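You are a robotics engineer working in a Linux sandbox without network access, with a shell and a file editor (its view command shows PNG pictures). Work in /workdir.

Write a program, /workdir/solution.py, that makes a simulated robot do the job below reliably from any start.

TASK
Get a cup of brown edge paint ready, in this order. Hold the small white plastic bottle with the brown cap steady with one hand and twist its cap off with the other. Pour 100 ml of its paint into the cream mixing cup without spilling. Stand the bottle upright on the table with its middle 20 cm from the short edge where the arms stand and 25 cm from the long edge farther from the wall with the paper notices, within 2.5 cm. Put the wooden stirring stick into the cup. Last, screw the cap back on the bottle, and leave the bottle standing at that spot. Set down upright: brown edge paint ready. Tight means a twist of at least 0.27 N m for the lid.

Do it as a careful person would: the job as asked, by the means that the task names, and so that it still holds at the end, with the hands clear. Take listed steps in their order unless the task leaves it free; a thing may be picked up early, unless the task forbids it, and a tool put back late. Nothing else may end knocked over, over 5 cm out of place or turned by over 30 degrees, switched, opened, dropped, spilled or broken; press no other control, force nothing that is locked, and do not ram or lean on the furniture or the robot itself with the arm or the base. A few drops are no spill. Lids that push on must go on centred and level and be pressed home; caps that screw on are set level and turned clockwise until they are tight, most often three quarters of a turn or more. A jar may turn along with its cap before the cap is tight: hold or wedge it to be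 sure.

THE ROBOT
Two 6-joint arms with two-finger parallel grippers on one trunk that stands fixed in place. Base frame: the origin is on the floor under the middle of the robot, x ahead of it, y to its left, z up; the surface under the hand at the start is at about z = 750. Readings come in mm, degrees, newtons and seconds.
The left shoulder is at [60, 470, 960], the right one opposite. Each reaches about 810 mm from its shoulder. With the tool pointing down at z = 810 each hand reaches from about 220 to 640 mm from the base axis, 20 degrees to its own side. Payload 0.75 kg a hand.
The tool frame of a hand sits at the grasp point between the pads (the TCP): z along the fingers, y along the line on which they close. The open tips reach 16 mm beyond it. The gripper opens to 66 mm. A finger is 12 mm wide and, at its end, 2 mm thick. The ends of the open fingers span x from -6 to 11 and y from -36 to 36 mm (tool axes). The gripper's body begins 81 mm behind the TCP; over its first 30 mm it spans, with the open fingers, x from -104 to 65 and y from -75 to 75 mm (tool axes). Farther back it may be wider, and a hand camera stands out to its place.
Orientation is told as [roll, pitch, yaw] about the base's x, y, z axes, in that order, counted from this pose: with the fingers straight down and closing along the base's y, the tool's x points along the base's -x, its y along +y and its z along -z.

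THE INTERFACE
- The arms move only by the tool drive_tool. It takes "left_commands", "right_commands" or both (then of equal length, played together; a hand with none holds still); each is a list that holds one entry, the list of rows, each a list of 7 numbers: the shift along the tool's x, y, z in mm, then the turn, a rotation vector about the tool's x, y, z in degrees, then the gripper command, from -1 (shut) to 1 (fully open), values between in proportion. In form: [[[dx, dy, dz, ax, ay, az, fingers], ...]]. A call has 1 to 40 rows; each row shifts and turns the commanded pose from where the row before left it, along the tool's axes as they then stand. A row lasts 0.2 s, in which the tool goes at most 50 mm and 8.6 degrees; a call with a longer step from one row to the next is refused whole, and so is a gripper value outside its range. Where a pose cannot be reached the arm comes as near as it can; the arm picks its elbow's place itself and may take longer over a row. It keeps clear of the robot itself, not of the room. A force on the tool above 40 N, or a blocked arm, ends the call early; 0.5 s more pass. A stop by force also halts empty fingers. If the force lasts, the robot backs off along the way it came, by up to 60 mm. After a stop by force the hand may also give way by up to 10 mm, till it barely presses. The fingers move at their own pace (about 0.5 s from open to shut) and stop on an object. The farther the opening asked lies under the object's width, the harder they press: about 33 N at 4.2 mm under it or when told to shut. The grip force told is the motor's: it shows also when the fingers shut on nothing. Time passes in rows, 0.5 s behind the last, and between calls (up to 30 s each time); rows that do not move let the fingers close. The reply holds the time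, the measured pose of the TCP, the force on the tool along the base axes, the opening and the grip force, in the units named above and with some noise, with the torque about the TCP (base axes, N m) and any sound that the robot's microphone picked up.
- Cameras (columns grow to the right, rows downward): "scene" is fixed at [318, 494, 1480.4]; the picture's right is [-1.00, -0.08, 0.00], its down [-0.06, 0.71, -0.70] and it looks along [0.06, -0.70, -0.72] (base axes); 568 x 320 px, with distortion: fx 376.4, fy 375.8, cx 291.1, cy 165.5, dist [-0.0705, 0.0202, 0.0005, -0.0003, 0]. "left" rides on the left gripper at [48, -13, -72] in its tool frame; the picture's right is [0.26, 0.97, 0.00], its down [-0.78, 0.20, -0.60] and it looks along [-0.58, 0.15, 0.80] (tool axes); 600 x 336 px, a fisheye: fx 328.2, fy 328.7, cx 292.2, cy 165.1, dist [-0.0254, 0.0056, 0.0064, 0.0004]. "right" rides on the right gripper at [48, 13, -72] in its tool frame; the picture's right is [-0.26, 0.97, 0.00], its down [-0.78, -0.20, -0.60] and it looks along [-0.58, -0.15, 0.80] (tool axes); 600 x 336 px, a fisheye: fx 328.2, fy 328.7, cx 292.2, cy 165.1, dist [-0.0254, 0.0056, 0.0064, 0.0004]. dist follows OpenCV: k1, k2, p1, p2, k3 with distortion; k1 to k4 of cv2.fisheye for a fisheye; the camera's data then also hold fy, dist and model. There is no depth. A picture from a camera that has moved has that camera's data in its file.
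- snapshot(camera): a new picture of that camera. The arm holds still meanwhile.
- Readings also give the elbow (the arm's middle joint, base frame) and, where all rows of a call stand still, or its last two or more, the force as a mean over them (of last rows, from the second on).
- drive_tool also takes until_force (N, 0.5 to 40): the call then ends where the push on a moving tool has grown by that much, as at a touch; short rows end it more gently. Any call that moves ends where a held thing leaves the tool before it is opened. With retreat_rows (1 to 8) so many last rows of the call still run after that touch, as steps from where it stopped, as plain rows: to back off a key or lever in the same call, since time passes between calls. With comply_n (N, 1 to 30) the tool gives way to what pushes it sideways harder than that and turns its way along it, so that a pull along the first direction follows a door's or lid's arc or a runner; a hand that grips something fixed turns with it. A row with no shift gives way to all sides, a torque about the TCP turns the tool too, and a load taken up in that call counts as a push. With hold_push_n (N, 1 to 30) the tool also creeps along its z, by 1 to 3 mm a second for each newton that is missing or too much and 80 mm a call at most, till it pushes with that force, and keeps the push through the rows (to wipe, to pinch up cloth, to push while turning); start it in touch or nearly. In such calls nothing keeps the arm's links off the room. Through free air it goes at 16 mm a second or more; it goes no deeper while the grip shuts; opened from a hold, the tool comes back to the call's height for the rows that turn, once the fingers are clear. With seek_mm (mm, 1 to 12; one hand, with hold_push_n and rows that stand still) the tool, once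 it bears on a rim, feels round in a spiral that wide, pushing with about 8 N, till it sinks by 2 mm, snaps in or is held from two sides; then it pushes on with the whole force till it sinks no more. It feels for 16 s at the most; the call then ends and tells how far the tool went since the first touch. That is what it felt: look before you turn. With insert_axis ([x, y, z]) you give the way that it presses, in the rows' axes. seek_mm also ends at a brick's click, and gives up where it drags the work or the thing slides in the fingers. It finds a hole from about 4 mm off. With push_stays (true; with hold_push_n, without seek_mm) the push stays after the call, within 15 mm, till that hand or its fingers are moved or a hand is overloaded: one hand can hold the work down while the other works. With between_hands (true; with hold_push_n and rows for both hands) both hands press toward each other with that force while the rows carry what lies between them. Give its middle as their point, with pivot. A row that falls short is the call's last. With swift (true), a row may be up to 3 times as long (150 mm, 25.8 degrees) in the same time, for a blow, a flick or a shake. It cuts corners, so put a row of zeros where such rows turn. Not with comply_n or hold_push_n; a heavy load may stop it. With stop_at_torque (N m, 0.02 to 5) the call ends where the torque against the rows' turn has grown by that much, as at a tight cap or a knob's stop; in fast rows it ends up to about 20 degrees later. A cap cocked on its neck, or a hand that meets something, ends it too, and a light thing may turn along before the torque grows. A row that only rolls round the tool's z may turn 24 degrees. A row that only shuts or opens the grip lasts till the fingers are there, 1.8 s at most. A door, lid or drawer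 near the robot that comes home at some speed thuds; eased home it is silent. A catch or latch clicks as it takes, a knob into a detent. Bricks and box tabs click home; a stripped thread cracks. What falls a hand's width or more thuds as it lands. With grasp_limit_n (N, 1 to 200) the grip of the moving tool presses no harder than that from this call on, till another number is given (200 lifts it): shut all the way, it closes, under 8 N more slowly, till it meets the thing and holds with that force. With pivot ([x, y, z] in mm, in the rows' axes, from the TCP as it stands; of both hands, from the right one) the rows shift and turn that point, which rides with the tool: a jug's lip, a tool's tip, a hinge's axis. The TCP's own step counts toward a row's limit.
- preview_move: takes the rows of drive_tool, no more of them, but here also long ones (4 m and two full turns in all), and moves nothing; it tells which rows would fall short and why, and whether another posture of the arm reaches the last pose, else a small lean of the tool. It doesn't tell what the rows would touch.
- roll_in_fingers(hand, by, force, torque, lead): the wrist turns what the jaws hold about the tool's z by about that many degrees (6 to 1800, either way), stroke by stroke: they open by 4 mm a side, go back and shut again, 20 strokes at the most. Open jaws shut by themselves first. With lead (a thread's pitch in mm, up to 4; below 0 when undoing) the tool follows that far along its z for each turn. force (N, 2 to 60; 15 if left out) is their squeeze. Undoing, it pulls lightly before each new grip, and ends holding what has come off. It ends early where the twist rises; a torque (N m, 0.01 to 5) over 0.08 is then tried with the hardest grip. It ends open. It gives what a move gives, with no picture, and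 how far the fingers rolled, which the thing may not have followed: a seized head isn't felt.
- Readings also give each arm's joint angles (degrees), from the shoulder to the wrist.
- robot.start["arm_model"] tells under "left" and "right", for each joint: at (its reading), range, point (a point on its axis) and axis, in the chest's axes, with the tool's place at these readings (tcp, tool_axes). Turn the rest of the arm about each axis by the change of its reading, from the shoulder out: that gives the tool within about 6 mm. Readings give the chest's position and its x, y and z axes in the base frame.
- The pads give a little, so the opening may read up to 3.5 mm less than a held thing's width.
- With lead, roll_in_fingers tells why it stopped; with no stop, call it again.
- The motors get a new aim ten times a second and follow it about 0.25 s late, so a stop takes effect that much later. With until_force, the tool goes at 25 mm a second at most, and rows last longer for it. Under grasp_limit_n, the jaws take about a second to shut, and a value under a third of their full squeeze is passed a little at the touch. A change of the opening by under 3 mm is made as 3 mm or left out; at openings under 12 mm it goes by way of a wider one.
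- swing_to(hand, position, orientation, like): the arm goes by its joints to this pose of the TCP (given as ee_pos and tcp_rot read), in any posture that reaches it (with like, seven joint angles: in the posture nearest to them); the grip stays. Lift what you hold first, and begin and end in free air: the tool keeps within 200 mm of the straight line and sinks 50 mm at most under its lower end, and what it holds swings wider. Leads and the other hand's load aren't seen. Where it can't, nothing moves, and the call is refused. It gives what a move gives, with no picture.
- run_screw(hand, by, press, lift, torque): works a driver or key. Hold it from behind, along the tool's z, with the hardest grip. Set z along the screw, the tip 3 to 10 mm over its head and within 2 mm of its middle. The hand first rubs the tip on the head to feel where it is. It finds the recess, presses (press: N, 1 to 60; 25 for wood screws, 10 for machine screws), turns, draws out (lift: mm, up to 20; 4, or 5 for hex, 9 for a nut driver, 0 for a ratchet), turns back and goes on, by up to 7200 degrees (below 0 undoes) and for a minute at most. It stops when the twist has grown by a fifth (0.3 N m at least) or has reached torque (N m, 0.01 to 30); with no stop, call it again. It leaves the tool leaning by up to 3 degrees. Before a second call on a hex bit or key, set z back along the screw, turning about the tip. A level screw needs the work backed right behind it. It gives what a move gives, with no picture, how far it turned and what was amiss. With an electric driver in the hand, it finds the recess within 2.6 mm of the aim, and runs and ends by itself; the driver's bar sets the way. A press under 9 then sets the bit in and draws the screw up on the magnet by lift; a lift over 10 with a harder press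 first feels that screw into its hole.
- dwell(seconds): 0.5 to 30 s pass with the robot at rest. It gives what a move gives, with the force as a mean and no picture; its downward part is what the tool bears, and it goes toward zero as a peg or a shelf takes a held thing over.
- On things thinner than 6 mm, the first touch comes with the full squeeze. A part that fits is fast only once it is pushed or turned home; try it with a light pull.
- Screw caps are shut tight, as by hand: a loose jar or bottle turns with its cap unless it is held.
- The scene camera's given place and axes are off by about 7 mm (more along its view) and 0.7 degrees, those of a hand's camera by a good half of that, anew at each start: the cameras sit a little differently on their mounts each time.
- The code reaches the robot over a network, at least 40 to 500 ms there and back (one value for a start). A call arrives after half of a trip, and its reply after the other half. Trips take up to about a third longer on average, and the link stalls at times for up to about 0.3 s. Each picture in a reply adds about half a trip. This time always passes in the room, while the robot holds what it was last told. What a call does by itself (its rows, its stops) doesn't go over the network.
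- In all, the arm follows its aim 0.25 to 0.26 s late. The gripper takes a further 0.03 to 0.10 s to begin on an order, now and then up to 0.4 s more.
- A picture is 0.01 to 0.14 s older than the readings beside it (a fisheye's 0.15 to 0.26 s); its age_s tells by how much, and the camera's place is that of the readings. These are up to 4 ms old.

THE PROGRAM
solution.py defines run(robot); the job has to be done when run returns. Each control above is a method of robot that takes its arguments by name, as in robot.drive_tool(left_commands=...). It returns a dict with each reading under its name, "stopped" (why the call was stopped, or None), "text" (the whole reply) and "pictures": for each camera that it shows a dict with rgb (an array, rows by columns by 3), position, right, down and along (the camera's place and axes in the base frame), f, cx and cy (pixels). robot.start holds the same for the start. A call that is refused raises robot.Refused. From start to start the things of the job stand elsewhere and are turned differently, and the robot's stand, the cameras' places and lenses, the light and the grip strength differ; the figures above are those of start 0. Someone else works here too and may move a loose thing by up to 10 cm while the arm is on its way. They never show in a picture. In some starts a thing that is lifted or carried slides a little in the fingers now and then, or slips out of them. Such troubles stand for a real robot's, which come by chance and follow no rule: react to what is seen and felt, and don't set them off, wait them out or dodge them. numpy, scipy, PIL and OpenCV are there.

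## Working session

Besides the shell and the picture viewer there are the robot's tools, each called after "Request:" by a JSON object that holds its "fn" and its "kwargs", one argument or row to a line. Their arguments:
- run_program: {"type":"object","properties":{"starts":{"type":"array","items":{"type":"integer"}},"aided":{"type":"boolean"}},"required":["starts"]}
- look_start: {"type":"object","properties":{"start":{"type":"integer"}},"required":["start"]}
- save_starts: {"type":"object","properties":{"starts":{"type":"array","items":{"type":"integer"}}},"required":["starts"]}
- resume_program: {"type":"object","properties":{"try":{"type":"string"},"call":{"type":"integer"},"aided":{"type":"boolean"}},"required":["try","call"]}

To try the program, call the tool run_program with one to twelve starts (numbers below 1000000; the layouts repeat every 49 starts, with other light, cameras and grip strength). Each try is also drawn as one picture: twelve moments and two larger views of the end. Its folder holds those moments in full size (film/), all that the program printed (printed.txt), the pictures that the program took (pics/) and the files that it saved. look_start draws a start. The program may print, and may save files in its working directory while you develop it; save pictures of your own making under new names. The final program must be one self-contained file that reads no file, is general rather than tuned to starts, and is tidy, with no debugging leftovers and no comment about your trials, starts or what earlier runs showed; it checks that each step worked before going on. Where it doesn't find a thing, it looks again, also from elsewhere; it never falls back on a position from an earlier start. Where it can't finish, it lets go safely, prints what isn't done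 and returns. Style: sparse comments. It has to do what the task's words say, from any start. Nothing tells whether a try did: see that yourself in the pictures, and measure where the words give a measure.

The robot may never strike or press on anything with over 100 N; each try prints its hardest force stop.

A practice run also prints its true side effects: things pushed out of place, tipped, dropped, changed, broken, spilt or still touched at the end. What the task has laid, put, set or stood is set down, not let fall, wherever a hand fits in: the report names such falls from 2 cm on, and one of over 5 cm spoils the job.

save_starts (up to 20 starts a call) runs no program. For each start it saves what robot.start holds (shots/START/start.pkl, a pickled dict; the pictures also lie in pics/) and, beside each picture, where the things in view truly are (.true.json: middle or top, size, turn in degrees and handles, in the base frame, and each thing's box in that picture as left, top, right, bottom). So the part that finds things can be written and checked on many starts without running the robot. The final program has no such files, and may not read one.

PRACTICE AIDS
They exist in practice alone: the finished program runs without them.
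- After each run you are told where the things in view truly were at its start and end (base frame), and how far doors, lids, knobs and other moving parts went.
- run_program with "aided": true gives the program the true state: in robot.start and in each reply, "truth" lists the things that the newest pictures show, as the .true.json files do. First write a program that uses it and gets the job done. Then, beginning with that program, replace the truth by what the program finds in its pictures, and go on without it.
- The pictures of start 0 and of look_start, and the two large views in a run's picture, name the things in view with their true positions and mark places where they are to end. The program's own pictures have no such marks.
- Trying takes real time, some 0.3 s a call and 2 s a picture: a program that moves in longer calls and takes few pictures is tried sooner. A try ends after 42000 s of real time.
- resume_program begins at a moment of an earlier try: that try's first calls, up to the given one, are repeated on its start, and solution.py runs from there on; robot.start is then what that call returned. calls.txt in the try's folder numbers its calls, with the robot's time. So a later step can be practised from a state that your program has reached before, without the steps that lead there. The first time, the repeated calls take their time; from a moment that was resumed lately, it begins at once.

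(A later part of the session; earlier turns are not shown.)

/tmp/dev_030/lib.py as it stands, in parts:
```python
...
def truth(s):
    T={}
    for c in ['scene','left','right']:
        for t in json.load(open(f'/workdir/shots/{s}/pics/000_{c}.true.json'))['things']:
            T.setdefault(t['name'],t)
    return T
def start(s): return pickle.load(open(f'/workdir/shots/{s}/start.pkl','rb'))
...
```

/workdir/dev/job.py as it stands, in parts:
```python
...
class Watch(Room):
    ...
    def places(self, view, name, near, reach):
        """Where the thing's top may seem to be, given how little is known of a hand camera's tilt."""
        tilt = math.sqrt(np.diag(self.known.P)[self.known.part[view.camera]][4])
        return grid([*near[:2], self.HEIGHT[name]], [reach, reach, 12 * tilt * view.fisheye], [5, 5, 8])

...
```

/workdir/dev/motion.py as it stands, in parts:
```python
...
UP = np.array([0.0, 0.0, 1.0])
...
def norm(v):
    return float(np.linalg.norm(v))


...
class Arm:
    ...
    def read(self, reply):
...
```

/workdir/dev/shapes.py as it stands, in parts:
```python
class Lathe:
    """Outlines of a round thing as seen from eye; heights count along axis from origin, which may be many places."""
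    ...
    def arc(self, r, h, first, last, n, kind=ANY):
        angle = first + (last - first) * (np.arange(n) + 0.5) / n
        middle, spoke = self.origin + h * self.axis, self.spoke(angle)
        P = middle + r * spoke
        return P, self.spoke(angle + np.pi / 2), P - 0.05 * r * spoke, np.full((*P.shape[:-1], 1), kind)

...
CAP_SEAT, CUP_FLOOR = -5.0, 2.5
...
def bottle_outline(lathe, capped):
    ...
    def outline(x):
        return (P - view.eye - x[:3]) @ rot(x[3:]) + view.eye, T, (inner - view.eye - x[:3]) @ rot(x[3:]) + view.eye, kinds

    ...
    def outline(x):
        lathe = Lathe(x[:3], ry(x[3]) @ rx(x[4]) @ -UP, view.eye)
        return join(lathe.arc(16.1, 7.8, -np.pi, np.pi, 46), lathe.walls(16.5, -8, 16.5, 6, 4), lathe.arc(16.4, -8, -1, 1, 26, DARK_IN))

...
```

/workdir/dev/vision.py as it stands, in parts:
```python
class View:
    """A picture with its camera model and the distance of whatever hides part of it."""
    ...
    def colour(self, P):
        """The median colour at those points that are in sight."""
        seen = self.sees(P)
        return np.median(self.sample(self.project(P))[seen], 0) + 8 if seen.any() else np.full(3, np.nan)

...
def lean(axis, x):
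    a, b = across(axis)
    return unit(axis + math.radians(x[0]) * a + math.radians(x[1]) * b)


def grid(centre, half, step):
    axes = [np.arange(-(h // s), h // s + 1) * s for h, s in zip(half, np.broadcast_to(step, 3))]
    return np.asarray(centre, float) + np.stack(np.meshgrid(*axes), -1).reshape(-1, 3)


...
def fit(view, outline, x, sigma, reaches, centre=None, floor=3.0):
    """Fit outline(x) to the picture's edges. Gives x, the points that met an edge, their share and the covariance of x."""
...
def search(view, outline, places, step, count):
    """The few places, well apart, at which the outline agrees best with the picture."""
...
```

View /workdir/view/a.png

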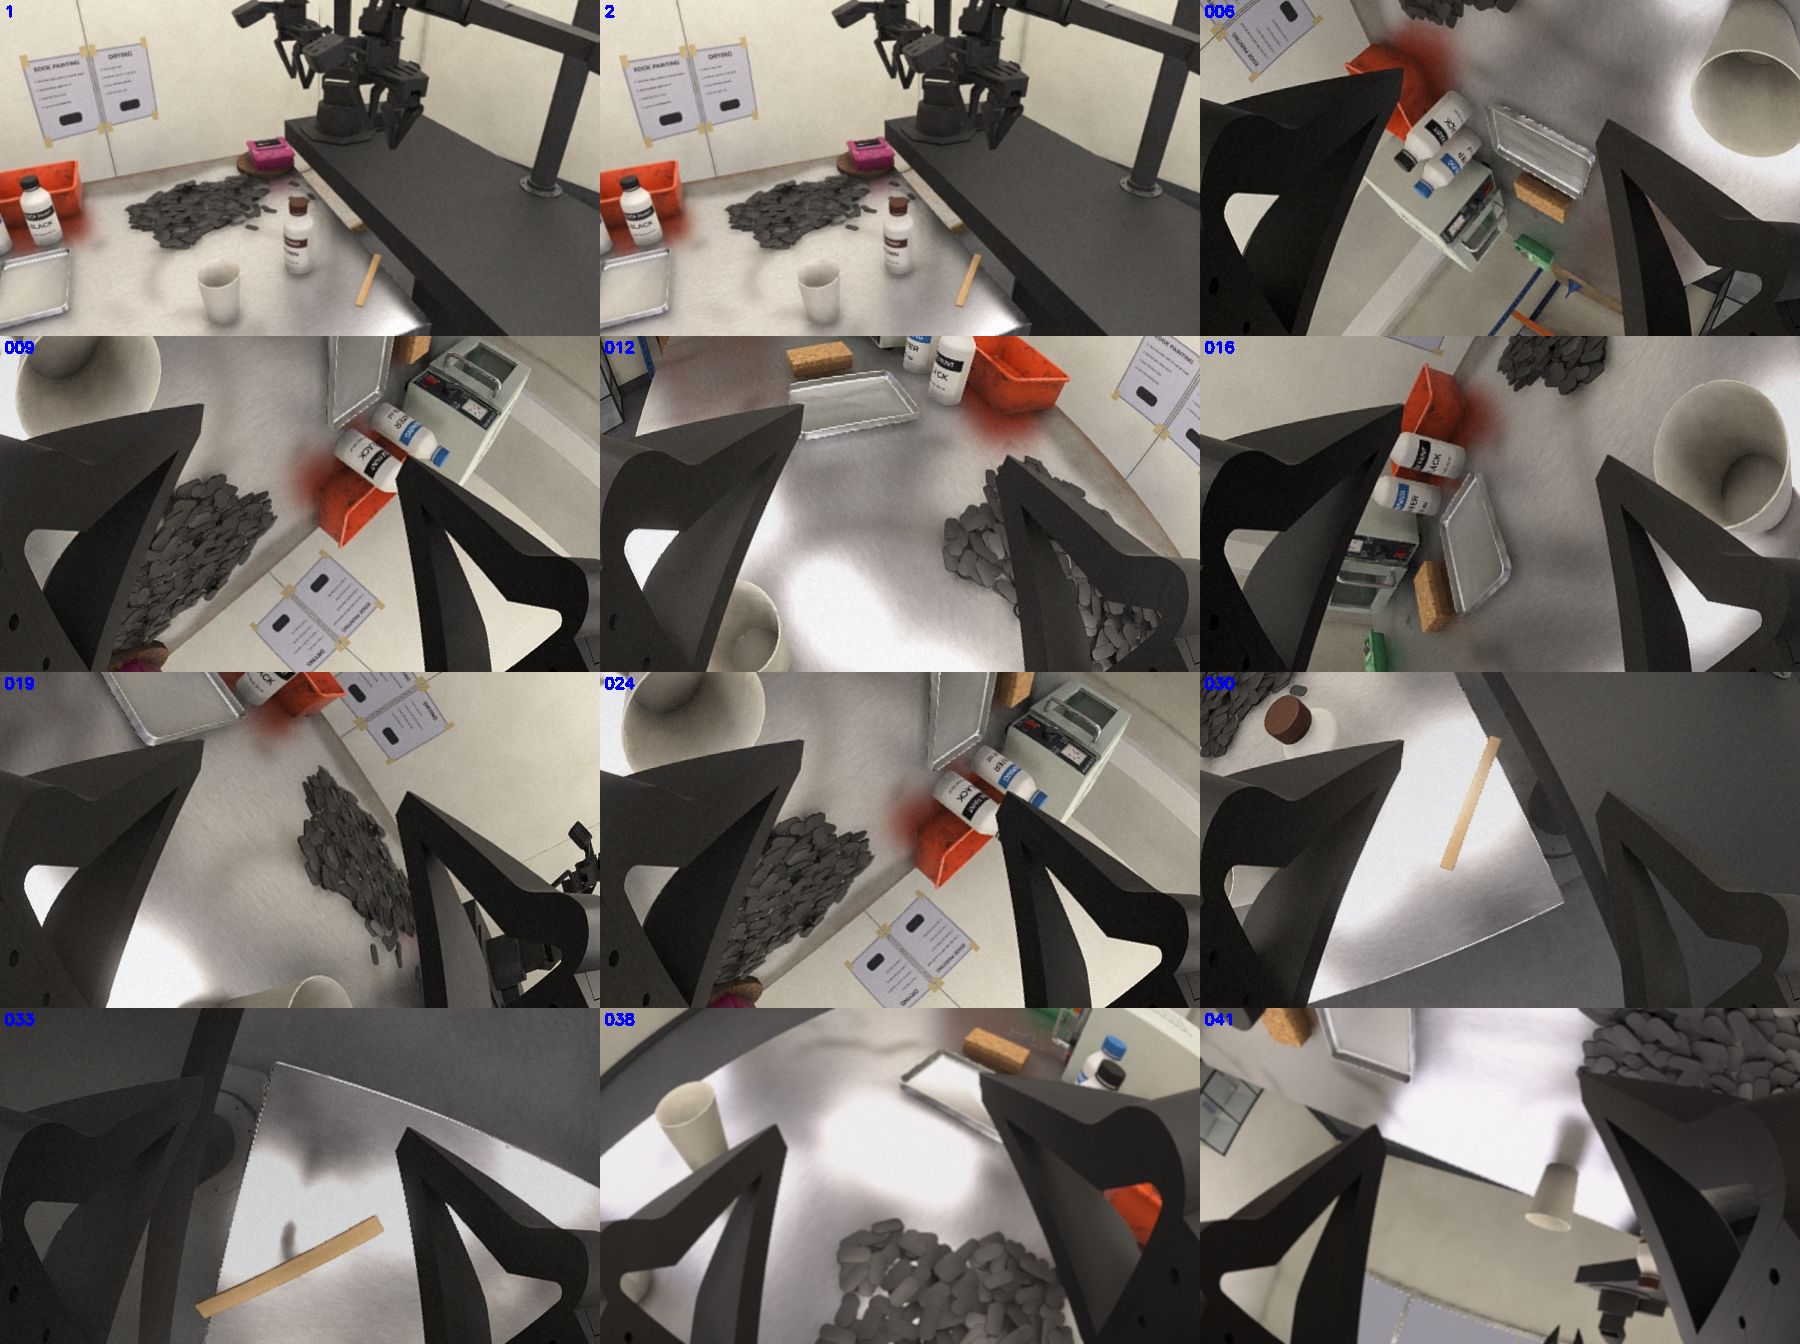

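```bash
cd /workdir && cat dev/shapes.py
```

```text
class Lathe:
    """Outlines of a round thing as seen from eye; heights count along axis from origin, which may be many places."""

    def __init__(self, origin, axis, eye, sight=None):
        self.origin, self.axis = np.asarray(origin, float)[..., None, :], np.asarray(axis, float)
        self.high = (eye - self.origin) @ self.axis
        flat = eye - self.origin - self.high[..., None] * self.axis
        self.off = np.maximum(np.linalg.norm(flat, axis=-1), 1e-6)
        self.near = flat / self.off[..., None]
        self.side = np.cross(self.axis, self.near)
        self.sight = sight or (np.median(self.high), np.median(self.off))

    def spoke(self, angle):
        return np.cos(angle)[..., None] * self.near + np.sin(angle)[..., None] * self.side

    def limb(self, r, h, flare=0.0):
        return np.arccos(np.clip((r + flare * (self.high - h)) / self.off, -0.995, 0.995))

    def arc(self, r, h, first, last, n, kind=ANY):
        angle = first + (last - first) * (np.arange(n) + 0.5) / n
        middle, spoke = self.origin + h * self.axis, self.spoke(angle)
        P = middle + r * spoke
        return P, self.spoke(angle + np.pi / 2), P - 0.05 * r * spoke, np.full((*P.shape[:-1], 1), kind)

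    def near_arc(self, r, h, n, kind=ANY, share=1.0):
        return self.arc(r, h, -share * self.limb(r, h), share * self.limb(r, h), n, kind)

    def far_arc(self, r, h, n, kind=ANY):
        return self.arc(r, h, self.limb(r, h), 2 * np.pi - self.limb(r, h), n, kind)

    def walls(self, r0, h0, r1, h1, n, kind=ANY):
        flare = (r1 - r0) / (h1 - h0)
        spoke = self.spoke(self.limb(r0, h0, flare) * np.repeat([1, -1], n))
        t = np.tile((np.arange(n) + 0.5) / n, 2)[:, None]
        middle = self.origin + (h0 + t * (h1 - h0)) * self.axis
        P = middle + (r0 + t * (r1 - r0)) * spoke
        return P, self.axis + flare * spoke, middle, np.full((*P.shape[:-1], 1), kind)


# The bottle's heights count from its mouth, the cup's from its rim, the cap's from its middle.
TABLE, BOTTLE, CUP = 750.0, 148.0, 90.0
PLATFORM = np.array([[-200.0, -620, 767], [172, 620, 833]])
CAP_SEAT, CUP_FLOOR = -5.0, 2.5


def cap_outline(lathe, h=0.0):
    if lathe.sight[0] < h + 8:
        return join(lathe.walls(16.5, h - 7, 16.5, h + 5, 6), lathe.near_arc(16.0, h + 8, 14))
    return join(lathe.far_arc(16.1, h + 7.8, 26), lathe.walls(16.5, h - 8, 16.5, h + 6, 4))


def ring_outline(lathe, fine):
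    if not fine:
        return lathe.near_arc(15.8, -17.6, 16, DARK_LINE, 0.9)
    up = 1 if lathe.sight[0] > -17.6 else -1
    return join(lathe.near_arc(16.4, -17.6 - 0.6 * up, 24, DARK_IN), lathe.near_arc(14.0, -17.6 + 0.9 * up, 24, LIGHT_IN, 0.9))


def body_outline(lathe):
    parts = [lathe.walls(28, -146, 28, -47, 12), lathe.walls(27.4, -42, 15.4, -22, 5)]
    if lathe.sight[0] > 30 + lathe.sight[1]:
        parts[1] = lathe.arc(27.6, -44, lathe.limb(28, -44), lathe.limb(28, -44) + 0.7, 5)
        parts.append(lathe.arc(27.6, -44, -lathe.limb(28, -44), -lathe.limb(28, -44) - 0.7, 5))
    if lathe.sight[0] > -100:
        parts.append(lathe.near_arc(27.5, -148, 8))
    return join(*parts)


def bottle_outline(lathe, capped):
    high, off = lathe.sight
    close = math.hypot(high, off) < 170
    if capped:
        edge = lathe.near_arc(16.4, -18.2, 14, DARK_IN, 0.9)
        return join(cap_outline(lathe, CAP_SEAT), edge, body_outline(lathe))
    if high > 0.3 * off:
        neck = join(lathe.near_arc(13.0, 0, 16, DARK_IN), lathe.far_arc(13.7, 0, 12), lathe.walls(14, -15, 14, -1, 3))
    else:
        neck = join(lathe.walls(14, -15, 14, -1, 5), lathe.near_arc(14, 0, 10))
    return join(ring_outline(lathe, close and abs(high) > 0.4 * off), neck, body_outline(lathe))


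def cup_outline(lathe):
    return join(lathe.far_arc(35.0, 0, 30), lathe.near_arc(33.5, 0, 20, DARK_IN, 0.9),
                lathe.walls(28, -90, 35, 0, 10), lathe.near_arc(28, -90, 12))


def stick_outline(x, z=TABLE + 3.5):
    along, side = rz(x[2])[:, 0], rz(x[2])[:, 1]
    middle = np.array([x[0], x[1], z])
    return join(*[segment(middle + s * 7 * side - 66 * along, middle + s * 7 * side + 66 * along, -s * side, 16, ANY) for s in (1, -1)],
                *[segment(middle + s * 75 * along - 3 * side, middle + s * 75 * along + 3 * side, -s * along, 4, ANY) for s in (1, -1)])


def corner_points(x):
    """The table's corner, and a point on its long and on its short edge."""
    return np.array([x[0], x[1], TABLE]) + [0 * UP, 220 * rz(x[2])[:, 0], -220 * rz(x[3])[:, 1]]


def corner_outline(x):
    corner, *ends = corner_points(x)
    return join(*[segment(corner + (end - corner) / 22, end, unit(other - corner), 40, LIGHT_IN) for end, other in (ends, ends[::-1])])


FINGER_EDGES = (((6.5, 0.2, 16.4), (-0.4, 0.2, 16.5), 8), ((-2.5, 0.47, 13.9), (-19.84, 5.18, -35), 20),
                ((8.77, 3.31, 14), (15.65, 17.78, -20), 20))
FINGER = np.array([(-2, 0, 17), (8, 0, 17), (9, 4, 17), (-21, 4.5, -35), (17, 19, -20), (22, 30, -50), (-30, 30, -55), (-30, 7, -55)])


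def calibrate_mount(picture, p, R, width):
    """A hand camera's true place and axes in the tool frame, from the edges of the fingers."""
    view = View(picture, None)
    P, T, inner, kinds = join(*[segment(np.add(a, [0, width / 2, 0]) * [1, s, 1], np.add(b, [0, width / 2, 0]) * [1, s, 1], 0, n, DARK_IN)
                                for s in (1, -1) for a, b, n in FINGER_EDGES])
    inner = np.sign(P * [0, 1, 0]) * (width / 2 + 3) + [3, 0, 0]
    P, T, inner = P @ R.T + p, T @ R.T, inner @ R.T + p
    uv = view.project(P)
    normal = unit(view.project(P + 0.1 * T) - uv)[:, ::-1] * [1, -1]
    normal *= 2 * np.sign(((uv - view.project(inner)) * normal).sum(1))[:, None]
    grey = cv2.GaussianBlur(np.log(view.rgb.mean(-1) + 15), (0, 0), 1.2)
    shifts = grid(0, [15] * 3, 1.25)
    shifts = shifts[np.linalg.norm(shifts, axis=1) < 16]
    uv = view.project(P - shifts[:, None])
    best = np.clip(view.sample(uv + normal, grey) - view.sample(uv - normal, grey), -0.1, 0.4).mean(1).argmax()

    def outline(x):
        return (P - view.eye - x[:3]) @ rot(x[3:]) + view.eye, T, (inner - view.eye - x[:3]) @ rot(x[3:]) + view.eye, kinds

    x = fit(view, outline, [*shifts[best], 0, 0, 0], [8, 8, 8, 0.5, 0.5, 0.5], (6, 4, 3, 3), np.zeros(6), 8.0).x
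    return (view.eye + x[:3] - p) @ R, view.R @ rot(-x[3:]) @ R


Sighting = collections.namedtuple("Sighting", "place axis share spread")


def find_round(view, outline, places, step, axis, check):
    """Where a round thing's outline fits best, or None."""
    best = None
    sigma = [20, 20, np.ptp(places[:, 2]) / 2 + (4.0 if view.fisheye else 0.3), *[2.5 if view.fisheye else 0.5] * 2]
    for place in search(view, lambda P: outline(Lathe(P, axis, view.eye)), places, step, 5):
        pixels, sight = step * view.f[0] / norm(place - view.eye), Lathe(place, axis, view.eye).sight
        x, _, share, spread = fit(view, lambda x: outline(Lathe(x[:3], lean(axis, x[3:]), view.eye, sight)), [*place, 0, 0],
                                  sigma, (max(3, round(1.5 * pixels)), 3, 2, 2))
        if share > (best.share if best else 0.5) and check(Lathe(x[:3], lean(axis, x[3:]), view.eye)):
            best = Sighting(x[:3], lean(axis, x[3:]), share, spread)
    return best


def is_brown(colour, white):
    r, g, b = colour / white
    return bool(g < 0.7 and r > 1.05 * g and r > 1.05 * b and g > 0.8 * b)


def find_bottle(view, places, step, capped, axis=UP):
    def check(lathe):
        white = view.colour(lathe.arc(23, -35, -1, 1, 9)[0])
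        if capped:
            return any(is_brown(view.colour(lathe.arc(r, CAP_SEAT + h, -1, 1, 9)[0]), white) for r, h in ((16.5, 2), (10, 8)))
        return not view.colour(lathe.near_arc(15.8, -17.6, 9, share=0.7)[0]).mean() > 0.93 * white.mean()

    return find_round(view, lambda lathe: bottle_outline(lathe, capped), places, step, axis, check)


def find_cap(view, places, step):
    def check(lathe):
        return is_brown(view.colour(lathe.arc(9, 8, 0, 6, 9)[0]), view.colour(lathe.arc(45, -8, 0, 6, 15)[0]))

    return find_round(view, lambda lathe: join(cap_outline(lathe), lathe.near_arc(16.4, -8, 18, DARK_IN)), places, step, UP, check)


def find_cup(view, places, step):
    def check(lathe):
        wall = view.colour(lathe.far_arc(32, -10, 12)[0])
        return bool(wall.mean() > 0.3 * np.percentile(view.rgb, 95) and wall.max() < 1.6 * wall.min())

    return find_round(view, cup_outline, places, step, UP, check)


def slid(x, point, axis):
    """A held thing's point and axis after a shift and a turn in the plane of the pads, and a little give across it."""
    turn = ry(x[2]) @ rz(x[4])
    return turn @ point + [x[0], x[3], x[1]], turn @ axis


def find_slide(view, outline):
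    """The slide at which a held thing's outline fits best, or None."""
    grain, fits = view.grain(2.5), []
    for turn in (-12, -6, 0, 6, 12):
        starts = sorted(itertools.product(range(-8, 25, 3), range(-15, 16, 3), [turn], [0], [0]), key=lambda x: -agreement(view, grain, *outline(x)[:2]))
        fits += [fit(view, outline, x, [6, 6, 4, 1, 2], (8, 5, 3, 2)) for x in (*starts[:3], [0, 0, turn / 2, 0, 0])]
    best = max(fits, key=lambda found: found.share - 0.005 * norm(found.x) + 0.01 * min(found.x[0], 0))
    find_slide.last = best.x, best.share  #D
    return best.x if best.share > 0.55 else None


def held_bottle_outline(lathe):
    """The bottle as a hand's camera sees it from close by and from below."""
    wall, cone = lathe.limb(28, -46), lathe.limb(27.6, -43, -0.58)
    return join(lathe.walls(28, -120, 28, -47, 16), lathe.arc(27.6, -43, cone, wall, 6), lathe.arc(27.6, -43, -cone, -wall, 6),
                lathe.walls(27.4, -42, 15.4, -22, 5), lathe.near_arc(16.4, -17, 20, DARK_IN))


def find_held_cap(view, near):
    """The cap as a hand's camera sees it between the fingers, in the tool frame, or None; a slight lean is put down to noise."""
    def outline(x):
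        lathe = Lathe(x[:3], ry(x[3]) @ rx(x[4]) @ -UP, view.eye)
        return join(lathe.arc(16.1, 7.8, -np.pi, np.pi, 46), lathe.walls(16.5, -8, 16.5, 6, 4), lathe.arc(16.4, -8, -1, 1, 26, DARK_IN))

    fits = [fit(view, outline, [*place, turn, 0], [4, 1, 4, 3, 1.5], (8, 5, 3, 2)) for place in grid(near, [8, 0, 4], 4) for turn in (-7, 0, 7)]
    x, _, share, spread = max(fits, key=lambda found: found.share - 0.005 * (norm(found.x[:3] - near) + abs(found.x[3])))
    return Sighting(x[:3], ry(x[3] - np.clip(x[3], -3, 3)) @ -UP, share, spread) if share > 0.5 else None


def plan_view(view, centre, half, step, z):
    """The picture laid flat at height z, with rows along y and columns along x, and which of it is in sight."""
    x, y = np.meshgrid(*[np.arange(c - half, c + half + 0.1, step) for c in centre[:2]])
    P = np.stack([x, y, np.full(x.shape, z)], -1)
    return P, view.sample(view.project(P)), view.sees(P)


def find_stick(view, centre, half, allowed):
    """The stick's middle and heading, as x, y and degrees, or None."""
    P, rgb, seen = plan_view(view, centre, half, 2.0, TABLE + 3)
    allowed = allowed(P)
    seen &= allowed
    warm = np.log((rgb[..., 0] + 15) / (rgb[..., 2] + 15))
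    ground = cv2.medianBlur(np.clip(128 + 100 * warm, 0, 255).astype(np.uint8), 25) / 100.0 - 1.28
    warm = (np.clip(warm - ground, 0, 0.3) * seen * (rgb[..., 1] > 0.55 * rgb[..., 0])).astype(np.float32)
    u, v = np.meshgrid(*[np.arange(-50, 51) * 2.0] * 2)
    candidates = []
    for heading in range(0, 180, 4):
        a, b = np.abs(np.tensordot(rz(heading)[:2, :2].T, [u, v], 1))
        core, around = (a < 74) & (b < 5.5), (a < 98) & (b < 20) & ((a > 79) | (b > 11))
        score = cv2.filter2D(warm, -1, (core / core.sum() - 1.5 * around / around.sum()).astype(np.float32)) * allowed
        candidates.append((score.max(), *P.reshape(-1, 3)[score.argmax(), :2], heading))
    score, *x = max(candidates)
    x = fit(view, stick_outline, x, [6, 6, 3], (5 if view.fisheye else 2, 3)).x
    found = fit(view, stick_outline, x + stick_shift(view, x, centre), [6, 6, 3], (3, 2))
    find_stick.share = score, found.share  #D
    return found.x if score > 0.05 and found.share > 0.3 else None


def stick_shift(view, x, guess):
    """How far along its line the stick lies from x; one end in sight is enough to tell."""
    t, (along, side, _) = np.arange(-180, 181, 2.0), rz(x[2]).T
    P = [*x[:2], TABLE + 3] + t[:, None] * along
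    centre, *sides = [view.sample(view.project(P + s * side), view.warmth) for s in (0, 13, -13)]
    seen, excess = view.sees(P), centre - np.mean(sides, 0)
    typical = np.percentile(np.r_[excess[seen & (np.abs(t) < 75)], 0], 75)
    evidence = np.clip(excess / max(0.25 * typical, 0.03) - 1, -1, 1) * seen
    shift = max(t[40:-40], key=lambda shift: evidence[np.abs(t - shift) < 75].sum() - 0.03 * abs(shift - (guess[:2] - x[:2]) @ along[:2]))
    return shift * along


def find_handle(view, rim):
    """The upper end of a stick that leans in the cup, or None."""
    best = 0.1, None
    for azimuth, slew, foot in itertools.product(range(0, 360, 6), (-50, -25, 0, 25, 50), (24, 10)):
        low = rim - foot * rz(azimuth + slew)[:, 0] - (CUP - CUP_FLOOR) * UP
        along = unit(rim + 31 * rz(azimuth)[:, 0] - low)
        P = low + np.arange(85, 146, 5.0)[:, None] * along
        beside = 14 * unit(np.cross(along, view.eye - rim))
        middle, *sides = [view.sample(view.project(P + s * beside), view.warmth) for s in (0, 1, -1)]
        score = (np.clip(middle - np.max(sides, 0), 0, 0.3) * view.sees(P)).mean()
        if score > best[0]:
            best = score, low + 150 * along
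    find_handle.score = best[0]  #D
    return best[1]


def line_scores(view, P, outward, signed=True):
    """How sharp a step of brightness runs along each row of points P; a signed one is darker outward."""
    uv = view.project(P)
    normal = unit(np.gradient(uv, axis=-2))[..., ::-1] * [1, -1]
    pixels = ((view.project(P + outward) - uv) * normal).sum(-1, keepdims=True)
    normal *= np.sign(pixels) * np.maximum(1.2, 0.6 * np.abs(pixels))
    a, b, c, d = [view.sample(uv + t * normal, view.grey) for t in (-3, -1, 1, 3)]
    beside = np.maximum(np.abs(a - b), np.abs(c - d))
    step = (b - c - beside / 2) / 0.3 if signed else (np.abs(b - c) - beside) / 0.08
    return (np.clip(step, 0, 1) * (view.sees(P, uv) & view.sees(P, uv + 2 * normal))).sum(-1)


def lines(x, y, z):
    return np.stack(np.broadcast_arrays(x, y, z), -1)


def hide_platform(view):
    """The platform's front runs beside the table's edge and must not be taken for it."""
    front = PLATFORM[1, 0]
    x, z = front + np.arange(-28, 29.0), PLATFORM[0 if view.eye[0] > front else 1, 2]
    score = line_scores(view, lines(x[:, None], np.arange(-600, 601, 8.0), z), [-1, 0, 0])
    peaks = (score > max(0.45 * score.max(), 8)) & (score >= np.roll(score, -1))
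    front = x[peaks.argmax()] + 8 if peaks.any() and not view.fisheye else front + 5
    for y in np.arange(PLATFORM[0, 1], PLATFORM[1, 1], 40):
        view.hide_hull(np.array(list(itertools.product((60, front), (y, y + 42), PLATFORM[:, 2]))))


def find_corner(view, guess, reach, step, headings):
    """The table's heading, the corner of its near short and left long edge, and how well each of the two shows."""
    offsets, run = np.arange(-reach, reach + 0.1, step)[:, None], np.arange(0, 400 if view.fisheye else 700, 8.0)
    best = []
    for heading in headings:
        R = rz(heading)
        # Seen toward the robot, the steel mirrors the dark platform, so that edge may be the darker side.
        short = line_scores(view, lines(offsets, -run, 0) @ R.T + guess, -step * R[:, 0], view.eye[0] < 400)
        long = line_scores(view, lines(run, offsets, 0) @ R.T + guess, step * R[:, 1])
        corner = guess + R @ [offsets[short.argmax(), 0], offsets[long.argmax(), 0], 0]
        best.append((heading, corner, np.array([short.max(), long.max()])))
    return max(best, key=lambda found: np.sqrt(found[2]).sum())


def cup_radius(level):
    return 26.5 + 7 * level / CUP


def millilitres(level):
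    a, b = cup_radius(CUP_FLOOR), cup_radius(level)
    return math.pi * (level - CUP_FLOOR) * (a * a + a * b + b * b) / 3000


def paint_level(view, rim, axis):
    """The height above the table at which the cup's far wall meets the paint, or None where that is not in sight."""
    lathe, levels = Lathe(rim, axis, view.eye), np.arange(CUP_FLOOR, 70, 0.25)
    spokes = lathe.spoke(np.radians(np.arange(110, 251, 4.0)))
    P = rim + (levels - CUP)[:, None, None] * axis + cup_radius(levels)[:, None, None] * spokes
    ray = view.eye - P
    through = P + ray * (((rim - P) @ axis) / (ray @ axis))[..., None] - rim
    seen = view.sees(P) & (np.linalg.norm(through, axis=-1) < 31.5)
    if seen[len(levels) // 2].sum() < 10:
        return None
    red = cv2.GaussianBlur(np.log((view.rgb[..., 0] + 20) / (view.rgb[..., 1] + 20)), (0, 0), 0.8)
    red -= np.median(view.sample(view.project(lathe.far_arc(33, -8, 30)[0]), red))
    above, below = [view.sample(view.project(P + s * axis), 3 * red - view.grey) for s in (1.8, -1.8)]
    painted = np.clip(view.sample(view.project(P - 5 * axis), red) / 0.12, 0, 1)
    score = (np.clip(below - above, 0, 0.9) * painted * seen).sum(1) / np.maximum(seen.sum(1), 12)
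    paint_level.last = score.max(), seen[score.argmax()].sum()  #D
    if score.max() < 0.12:
        return CUP_FLOOR
    weight = np.maximum(score - 0.6 * score.max(), 0) * (np.abs(levels - levels[score.argmax()]) < 4)
    return float(weight @ levels / weight.sum())
```

```bash
cd /workdir && cat dev/vision.py dev/env.py; ls shots | wc -l
```

```text
class View:
    """A picture with its camera model and the distance of whatever hides part of it."""

    def __init__(self, picture, camera):
        self.camera, self.rgb = camera, picture["rgb"].astype(np.float32)
        self.grey = np.log(self.rgb.mean(-1) + 20)
        self.warmth = cv2.GaussianBlur(np.log((self.rgb[..., 0] + 15) / (self.rgb[..., 2] + 15)), (0, 0), 0.7)
        self.size = np.array(self.rgb.shape[1::-1])
        u, _, vt = np.linalg.svd([picture["right"], picture["down"], picture["along"]])
        self.eye, self.R = np.array(picture["position"], float), u @ vt
        self.f, self.c = np.array([picture["f"], picture["fy"]]), np.array([picture["cx"], picture["cy"]])
        self.dist, self.fisheye = np.array(picture["dist"], float), picture["model"] == "fisheye"
        self.depth = np.full(self.rgb.shape[:2], 1e4, np.float32)

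    def bend(self, t):
        k, s = self.dist, t * t
        if self.fisheye:
            return t * (1 + s * (k[0] + s * (k[1] + s * (k[2] + s * k[3]))))
        return t * (1 + s * (k[0] + s * (k[1] + s * k[4])))

    def project(self, P):
        q = (np.asarray(P, float) - self.eye) @ self.R.T
        r = np.maximum(np.hypot(q[..., 0], q[..., 1]), 1e-9)
        t = np.minimum(np.arctan2(r, q[..., 2]), 1.5 if self.fisheye else 0.95)
        return q[..., :2] * (self.bend(t if self.fisheye else np.tan(t)) / r)[..., None] * self.f + self.c

    def sample(self, uv, image=None, how=cv2.INTER_LINEAR):
        image = self.rgb if image is None else image
        flat = np.asarray(uv, np.float32).reshape(-1, 2)
        places = np.resize(flat, (len(flat) // 1000 + 1, 1000, 2))
        out = cv2.remap(image, places, None, how, borderMode=cv2.BORDER_REPLICATE)
        return out.reshape(-1, *image.shape[2:])[:len(flat)].reshape(*np.shape(uv)[:-1], *image.shape[2:])

    def sees(self, P, uv=None):
        uv = self.project(P) if uv is None else uv
        free = self.sample(uv, self.depth, cv2.INTER_NEAREST) > np.linalg.norm(P - self.eye, axis=-1)
        return free & ((uv > 2) & (uv < self.size - 3)).all(-1)

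    def hide_hull(self, P, distance=0.0):
        cover = np.zeros(self.depth.shape, np.uint8)
        cv2.fillConvexPoly(cover, cv2.convexHull(np.round(self.project(P)).astype(np.int32)), 1)
        self.depth[(cover > 0) & (self.depth > distance)] = distance

    def hide_balls(self, balls):
        turn = np.linspace(0, 2 * np.pi, 12, endpoint=False)[:, None]
        for ball in balls:
            ray = ball[:3] - self.eye
            if ray @ self.R[2] > ball[3]:
                a, b = across(unit(ray))
                self.hide_hull(ball[:3] + ball[3] * (np.cos(turn) * a + np.sin(turn) * b), np.linalg.norm(ray))

    def colour(self, P):
        """The median colour at those points that are in sight."""
        seen = self.sees(P)
        return np.median(self.sample(self.project(P))[seen], 0) + 8 if seen.any() else np.full(3, np.nan)

    def grain(self, blur):
        """The direction of the edges, as cosine and sine of twice the gradient's angle."""
        r, g, b = np.moveaxis(np.log(cv2.GaussianBlur(self.rgb, (0, 0), blur) + 20), -1, 0)
        gy, gx = np.gradient(np.stack([(r + g + b) / 3, 1.5 * (r - b), r + b - 2 * g]), axis=(1, 2))
        xx, yy, xy = (gx * gx).sum(0), (gy * gy).sum(0), (gx * gy).sum(0)
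        return (np.stack([xx - yy, 2 * xy], -1) / (xx + yy + (0.018 / blur) ** 2)[..., None]).astype(np.float32)


def across(axis):
    a = unit(np.cross(axis, [1.0, 0, 0] if abs(axis[0]) < 0.8 else [0, 1.0, 0]))
    return a, np.cross(axis, a)


def lean(axis, x):
    a, b = across(axis)
    return unit(axis + math.radians(x[0]) * a + math.radians(x[1]) * b)


def grid(centre, half, step):
    axes = [np.arange(-(h // s), h // s + 1) * s for h, s in zip(half, np.broadcast_to(step, 3))]
    return np.asarray(centre, float) + np.stack(np.meshgrid(*axes), -1).reshape(-1, 3)


# An outline is (points, tangents, points just inside, kinds); a kind tells what the edge looks like.
DARK_IN, LIGHT_IN, ANY, DARK_LINE = range(4)


def join(*outlines):
    return tuple(np.concatenate(parts, -2) for parts in zip(*outlines))


def segment(a, b, inward, n, kind):
    P = np.linspace(a, b, n)
    return P, np.tile(unit(P[-1] - P[0]), (n, 1)), P + inward, np.full((n, 1), kind)


def contrast(profile, kinds):
    """How well each step of the colour profiles across an outline looks like its kind of edge."""
    profile = profile + 20
    grey = profile.mean(-1)
    level = grey.mean(1, keepdims=True)
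    rise = (grey[:, 5:-1] - grey[:, 1:-5]) / level
    tint = profile / grey[..., None]
    tint = np.linalg.norm(tint[:, 5:-1] - tint[:, 1:-5], axis=-1)
    line = (grey[:, 3:-3] - (grey[:, 6:] + grey[:, :-6]) / 2) / level
    return 100 * np.choose(kinds, [rise, -rise, np.hypot(rise, 2.5 * tint), -line])


Fit = collections.namedtuple("Fit", "x met share spread")


def fit(view, outline, x, sigma, reaches, centre=None, floor=3.0):
    """Fit outline(x) to the picture's edges. Gives x, the points that met an edge, their share and the covariance of x."""
    x = np.array(x, float)
    centre, sigma = x.copy() if centre is None else np.array(centre, float), np.asarray(sigma, float)
    for reach in reaches:
        P, T, inner, kinds = outline(x)
        uv = view.project(P)
        normal = unit(view.project(P + 0.1 * T) - uv)[:, ::-1] * [1, -1]
        normal *= np.where(((uv - view.project(inner)) * normal).sum(1) < 0, -1, 1)[:, None]
        steps = np.arange(-reach - 3, reach + 3.1, 0.5)
        strength = contrast(view.sample(uv[:, None] + normal[:, None] * steps[:, None]), kinds)
        steps = steps[3:-3]
        k = 3 + np.argmax((strength * np.exp(-0.5 * (steps / reach) ** 2))[:, 3:-3], 1)
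        i = np.arange(len(k))
        for _ in range(2):
            k = k + (strength[i, k + 1] > strength[i, k]) - (strength[i, k - 1] > strength[i, k]).astype(int)
        a, b, c = strength[i, k - 1], strength[i, k], strength[i, k + 1]
        found = steps[k] + 0.25 * np.clip((c - a) / np.maximum(2 * b - a - c, 1e-6), -1, 1)
        seen = view.sees(P, uv) & view.sees(P, uv + normal * found[:, None])
        valid = seen & (b > floor)
        J = np.stack([((view.project(outline(x + 0.02 * e)[0]) - uv) * normal).sum(1) / 0.02 for e in np.eye(len(x))], 1)
        step = np.zeros(len(x))
        for spread in np.geomspace(max(reach / 2, 0.7), max(reach / 6, 0.6), 6):
            w = 4 * valid * np.clip(b / (3 * floor), 0, 1) / (1 + ((found - J @ step) / spread) ** 2) ** 2
            step = np.linalg.solve(J.T * w @ J + np.diag(sigma**-2.0), J.T * w @ found + (centre - x) / sigma**2)
        x += step
    met = valid & (np.abs(found - J @ step) < 1.0)
    return Fit(x, met, met.sum() / (0.7 * seen.sum() + 0.3 * len(seen)), np.linalg.inv(J.T * (w / 9) @ J + np.diag(0.01 / sigma**2)))


def agreement(view, grain, P, T):
    """How nearly an outline runs along the picture's edges."""
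    uv = view.project(P)
    u, v = np.moveaxis(unit(view.project(P + 0.3 * T) - uv), -1, 0)
    edges, seen = view.sample(uv, grain), view.sees(P, uv)
    agree = edges[..., 0] * (v * v - u * u) - edges[..., 1] * 2 * u * v
    return (agree * seen).sum(-1) / (0.5 * seen.sum(-1) + 0.5 * seen.shape[-1])


def search(view, outline, places, step, count):
    """The few places, well apart, at which the outline agrees best with the picture."""
    uv = view.project(places)
    places = places[((uv > -60) & (uv < view.size + 60)).all(1)]
    if not len(places):
        return []
    pixels = step * view.f[0] / np.median(np.linalg.norm(places - view.eye, axis=1))
    grain, scores = view.grain(max(0.8, pixels / 2.5)), []
    for i in range(0, len(places), 2000):
        scores.append(agreement(view, grain, *outline(places[i:i + 2000])[:2]))
    scores, best = np.concatenate(scores), []
    while len(best) < count and scores.max() > 0.1:
        best.append(places[scores.argmax()])
        scores[np.linalg.norm(places - best[-1], axis=1) < 3.1 * step] = 0
    return best
import sys; sys.path.insert(0,'/workdir/dev')
exec(''.join(open(f'/workdir/dev/{n}.py').read() for n in PARTS))
import pickle,glob,os
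from lib import start,draw,truth
from mos import mos
np.set_printoptions(precision=2,suppress=True,linewidth=200)
def note(*a): pass
def pose(o,n):
    r=o[n+'_tcp_rot']; return np.array(o[n+'_ee_pos']),rz(r[2])@ry(r[1])@rx(r[0])@DOWN
def rundir(run): return (glob.glob(f'/workdir/runs/{run}') or glob.glob(f'/workdir/runs/{run}*'))[0]
def loadlog(run):
    d=rundir(run); log=pickle.load(open(d+'/log.pkl','rb'))
    if isinstance(log,list): return dict(enumerate(log))
    for c in('scene','left','right'):
        fs=sorted(glob.glob(f'{d}/pics/*_{c}.png'),key=lambda f:int(os.path.basename(f).split('_')[0]))
        ps=[o['pictures'][c] for i,(n,k,o) in sorted(log.items()) if c in o['pictures']]
        for p,f in zip(ps[::-1],fs[::-1]): p['rgb']=cv2.imread(f)[:,:,::-1]
    return log
def views(run,first=None):
    log=loadlog(run); st=(loadlog(first) if first else log)[0][2]
    cal={n:calibrate_mount(st['pictures'][n],*pose(st,n),st[n+'_grip_width'])[:2] for n in('left','right')}; cal['scene']=((0,0,0),(0,0,0))
    out={}; last=st
    for i,(n,k,o) in sorted(log.items()):
        if 'left_ee_pos' in o: last=o
        for c in o['pictures'] if n=='snapshot' else ['scene'] if i==0 and not first else []:
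            v=View(o['pictures'][c],*cal[c]); v.i=i; v.cam=c; v.last=last; v.truth={t['name']:t for t in o.get('truth',[])}; out[i]=v
            if c!='scene':
                v.p,v.H=pose(last,c); v.w=last[c+'_grip_width']
                for sg in(1,-1): v.hide_hull(((FINGER+[0,v.w/2,0])*[1,sg,1])@v.H.T+v.p)
    return out
def zoom(v,pts,c=None,half=75,k=4,extra=None,txt=''):
    c=np.nanmean(pts,0) if c is None else c; x0=np.round(c-half).astype(int)
    im=cv2.warpAffine(v.rgb.astype(np.uint8)[:,:,::-1].copy(),np.array([[k,0,-(x0[0]-.5)*k-.5],[0,k,-(x0[1]-.5)*k-.5]],float),(int(2*half*k),)*2,flags=cv2.INTER_CUBIC)
    draw(im,pts-x0,k)
    if extra is not None: draw(im,extra-x0,k,(0,255,0))
    cv2.putText(im,txt,(4,16),0,.5,(255,0,0),2)
    return im
def full(v,red=None,green=None,k=1,txt=''):
    im=cv2.resize(v.rgb.astype(np.uint8)[:,:,::-1].copy(),None,fx=k,fy=k,interpolation=cv2.INTER_CUBIC)
    if red is not None and len(red): draw(im,v.project(red),k)
    if green is not None and len(green): draw(im,v.project(green),k,(0,255,0))
    cv2.putText(im,f'{v.i} {txt}',(4,16),0,.5,(255,0,0),2)
    return im
100
```

```bash
cd /workdir && cat dev/lib.py; cat runs/039_start19632/pics/001_scene.json; ls -d runs/* | wc -l; ls shots/0 shots/0/pics
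```

```text
import json,pickle,numpy as np,cv2
from scipy.spatial.transform import Rotation as Rot
def truth(s):
    T={}
    for c in ['scene','left','right']:
        for t in json.load(open(f'/workdir/shots/{s}/pics/000_{c}.true.json'))['things']:
            T.setdefault(t['name'],t)
    return T
def start(s): return pickle.load(open(f'/workdir/shots/{s}/start.pkl','rb'))
def proj(p,P):
    R=np.array([p['right'],p['down'],p['along']])
    q=(np.atleast_2d(P)-p['position'])@R.T
    d=p['dist']
    if p['model']=='fisheye':
        r=np.hypot(q[:,0],q[:,1]); th=np.arctan2(r,q[:,2]); t2=th*th
        k=th*(1+t2*(d[0]+t2*(d[1]+t2*(d[2]+t2*d[3]))))/np.maximum(r,1e-9)
        x,y=q[:,0]*k,q[:,1]*k
    else:
        a,b=q[:,0]/q[:,2],q[:,1]/q[:,2]; r2=a*a+b*b
        k=1+r2*(d[0]+r2*(d[1]+r2*d[4]))
        x=a*k+2*d[2]*a*b+d[3]*(r2+2*a*a); y=b*k+d[2]*(r2+2*b*b)+2*d[3]*a*b
    return np.c_[p['f']*x+p['cx'],p['fy']*y+p['cy']]
def circ(c,r,z,n=60):
    a=np.linspace(0,2*np.pi,n); return np.c_[c[0]+r*np.cos(a),c[1]+r*np.sin(a),np.full(n,z)]
def draw(im,uv,k,col=(0,0,255)):
    for u in uv:
        if np.all(np.isfinite(u)) and np.abs(u).max()<5000: cv2.circle(im,(int((u[0]+.5)*k),int((u[1]+.5)*k)),1,col,-1)
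{"position": [598.1, 538.9, 1317.5], "right": [-0.9127, 0.4086, 0.0], "down": [0.1966, 0.4391, -0.8767], "along": [-0.3582, -0.8001, -0.4811], "f": 413.4, "cx": 291.1, "cy": 165.5, "fy": 412.7, "dist": [-0.0705, 0.0202, 0.0005, -0.0003, 0], "model": "radial", "age_s": 0.036}100
shots/0:
pics
start.pkl

shots/0/pics:
000_left.json
000_left.png
000_left.true.json
000_right.json
000_right.png
000_right.true.json
000_scene.json
000_scene.png
000_scene.true.json
```

```bash
cd /workdir && export OMP_NUM_THREADS=1 && cat > dev/q20.py <<'EOF'
PARTS=['motion','body','vision','shapes']; exec(open('/workdir/dev/env.py').read())
import json,re
def scenes():
    for s in range(100):
        yield f's{s}',start(s)['pictures']['scene'],s
    seen=set()
    for d in sorted(glob.glob('/workdir/runs/*start*')):
        n=int(re.search(r'start(\d+)',d).group(1))
        if n<100 or n in seen or not os.path.exists(d+'/pics/000_scene.png'): continue
        seen.add(n); p=json.load(open(d+'/pics/000_scene.json')); p['rgb']=cv2.imread(d+'/pics/000_scene.png')[:,:,::-1]
        if 'fy' in p: yield os.path.basename(d),p,n%49
def cands(view,places,step=5):
    out=[]; outline=lambda l:bottle_outline(l,True); axis=UP
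    sigma = [20, 20, np.ptp(places[:, 2]) / 2 + (4.0 if view.fisheye else 0.3), *[2.5 if view.fisheye else 0.5] * 2]
    for place in search(view, lambda P: outline(Lathe(P, axis, view.eye)), places, step, 5):
        pixels, sight = step * view.f[0] / norm(place - view.eye), Lathe(place, axis, view.eye).sight
        x, _, share, spread = fit(view, lambda x: outline(Lathe(x[:3], lean(axis, x[3:]), view.eye, sight)), [*place, 0, 0], sigma, (max(3, round(1.5 * pixels)), 3, 2, 2))
        l=Lathe(x[:3], lean(axis, x[3:]), view.eye); w=view.colour(l.arc(23, -35, -1, 1, 9)[0])
        cs=[view.colour(l.arc(r, CAP_SEAT + h, -1, 1, 9)[0])/w for r, h in ((16.5, 2), (10, 8))]
        out.append((x[:2],share,cs))
    return out
if __name__=='__main__':
  R=[]
  for k,(name,p,n) in enumerate(scenes()):
    if k%2!=int(sys.argv[1]): continue
    v=View(p,'scene'); T=truth(n)['brown paint bottle']['centre'][:2]
    R.append((name,T,cands(v,grid([475,-30,898],[340,340,0],[5,5,8]))))
  pickle.dump(R,open(f'/tmp/q20_{sys.argv[1]}.pkl','wb'))
EOF
python dev/q20.py 0 & python dev/q20.py 1; wait
python - <<'EOF'
import pickle,numpy as np
np.set_printoptions(precision=2,suppress=True,linewidth=200)
R=sum((pickle.load(open(f'/tmp/q20_{i}.pkl','rb')) for i in(0,1)),[])
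def brown(c): r,g,b=c; return g<.7 and r>1.05*g and r>1.05*b and g>.8*b
tr=[];fa=[]
for name,T,cs in R:
    good=[c for c in cs if np.linalg.norm(c[0]-T)<35]
    if good:
        c=max(good,key=lambda c:c[1]); tr.append((max(k[0]/k[1] for k in c[2]),max(k[0]/k[2] for k in c[2]),c[1],name))
    else: print('no true cand',name)
    for c in cs:
        if np.linalg.norm(c[0]-T)>=35 and c[1]>.5: fa.append((max(k[0]/k[1] for k in c[2]),max(k[0]/k[2] for k in c[2]),c[1],name,c[0].round(),any(map(brown,c[2])),c[2]))
print(len(R)); print('true: lowest r/g'); [print(np.array(t[:3]),t[3]) for t in sorted(tr)[:12]]
print('true r/g pct',np.percentile([t[0] for t in tr],[5,25,50,75]),'share',np.percentile([t[2] for t in tr],[0,5,25,50,75]))
print('false',len(fa)); [print(np.array(t[:3]),*t[3:]) for t in sorted(fa,key=lambda t:-t[0])[:25]]
EOF
```

```text
151
true: lowest r/g
[1.1  1.11 1.  ] s1
[1.11 1.11 0.97] s46
[1.12 1.13 0.97] 034_start9818
[1.12 1.11 0.99] s39
[1.13 1.08 0.98] 035_start19603
[1.15 1.1  0.97] s75
[1.15 1.13 0.91] s3
[1.17 1.09 0.98] s26
[1.18 1.12 0.9 ] s68
[1.2  1.24 0.97] s13
[1.2  1.19 0.98] 030_start7011
[1.22 1.23 0.94] s9
true r/g pct [1.18 1.32 1.4  1.45] share [0.77 0.84 0.89 0.93 0.97]
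false 154
[2.24 3.17 0.7 ] s45 [ 814. -327.] False [array([1.11, 1.12, 1.15], dtype=float32), array([2.3 , 1.03, 0.72], dtype=float32)]
[1.69 1.84 0.51] s56 [ 781. -289.] True [array([0.67, 0.44, 0.41], dtype=float32), array([0.61, 0.36, 0.33], dtype=float32)]
[1.38 1.6  0.56] s47 [ 386. -197.] True [array([0.51, 0.37, 0.32], dtype=float32), array([0.72, 0.65, 0.62], dtype=float32)]
[1.34 1.54 0.57] s23 [ 472. -189.] True [array([0.54, 0.4 , 0.35], dtype=float32), array([0.51, 0.4 , 0.35], dtype=float32)]
[1.27 1.74 0.62] s36 [ 789. -369.] False [array([1.37, 1.22, 1.01], dtype=float32), array([1.32, 1.04, 0.76], dtype=float32)]
[1.26 1.56 0.51] s31 [ 767. -316.] False [array([1.52, 1.2 , 0.98], dtype=float32), array([1.48, 1.3 , 0.96], dtype=float32)]
[1.25 1.79 0.61] s80 [ 768. -335.] False [array([1.07, 1.  , 0.88], dtype=float32), array([0.93, 0.74, 0.52], dtype=float32)]
[1.25 1.52 0.6 ] s23 [ 806. -378.] False [array([1.03, 0.86, 0.79], dtype=float32), array([1.12, 0.9 , 0.74], dtype=float32)]
[1.25 1.67 0.53] 030_start10036 [ 804. -332.] False [array([1.26, 1.13, 0.96], dtype=float32), array([0.96, 0.77, 0.57], dtype=float32)]
[1.24 1.65 0.6 ] s80 [ 768. -335.] False [array([1.06, 1.  , 0.89], dtype=float32), array([0.94, 0.76, 0.57], dtype=float32)]
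[1.22 4.08 0.56] s29 [314. 127.] False [array([2.25, 1.89, 0.78], dtype=float32), array([2.34, 1.92, 0.57], dtype=float32)]
[1.21 1.26 0.61] s30 [ 814. -357.] True [array([0.2 , 0.17, 0.16], dtype=float32), array([nan, nan, nan])]
[1.2  1.68 0.53] s14 [ 764. -370.] False [array([1.63, 1.75, 1.6 ], dtype=float32), array([1.57, 1.31, 0.93], dtype=float32)]
[1.19 1.65 0.54] 034_start9808 [ 818. -327.] False [array([1.39, 1.17, 0.84], dtype=float32), array([1.28, 1.14, 0.84], dtype=float32)]
[1.16 1.59 0.6 ] s11 [ 763. -377.] False [array([1.01, 1.03, 0.79], dtype=float32), array([0.9 , 0.78, 0.57], dtype=float32)]
[1.14 1.56 0.58] 038_start19631 [ 776. -323.] False [array([1.34, 1.18, 0.93], dtype=float32), array([1.36, 1.2 , 0.88], dtype=float32)]
[1.14 1.16 0.52] s29 [360. -99.] True [array([0.78, 0.69, 0.67], dtype=float32), array([0.75, 0.66, 0.67], dtype=float32)]
[1.13 1.38 0.58] 034_start9822 [ 797. -306.] False [array([1.2 , 1.1 , 0.96], dtype=float32), array([1.33, 1.18, 0.96], dtype=float32)]
[1.13 1.46 0.54] 034_start9822 [ 813. -363.] False [array([1.07, 1.08, 0.73], dtype=float32), array([1.07, 0.95, 0.75], dtype=float32)]
[1.12 1.47 0.56] s57 [ 807. -327.] False [array([1.08, 1.08, 0.89], dtype=float32), array([1.19, 1.05, 0.81], dtype=float32)]
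[1.11 1.11 0.73] s99 [ 814. -341.] True [array([0.18, 0.17, 0.17], dtype=float32), array([0.33, 0.32, 0.31], dtype=float32)]
[1.1  1.1  0.76] s99 [ 814. -342.] True [array([0.18, 0.17, 0.17], dtype=float32), array([0.33, 0.32, 0.31], dtype=float32)]
[1.09 1.11 0.59] 034_start9805 [406. -33.] False [array([1.15, 1.06, 1.04], dtype=float32), array([1.85, 2.03, 2.1 ], dtype=float32)]
[1.08 1.04 0.91] s55 [ 811. -354.] False [array([0.17, 0.16, 0.17], dtype=float32), array([0.24, 0.24, 0.25], dtype=float32)]
[1.07 1.24 0.51] 036_start19626 [ 747. -341.] False [array([1.26, 1.19, 1.08], dtype=float32), array([1.28, 1.19, 1.03], dtype=float32)]
```

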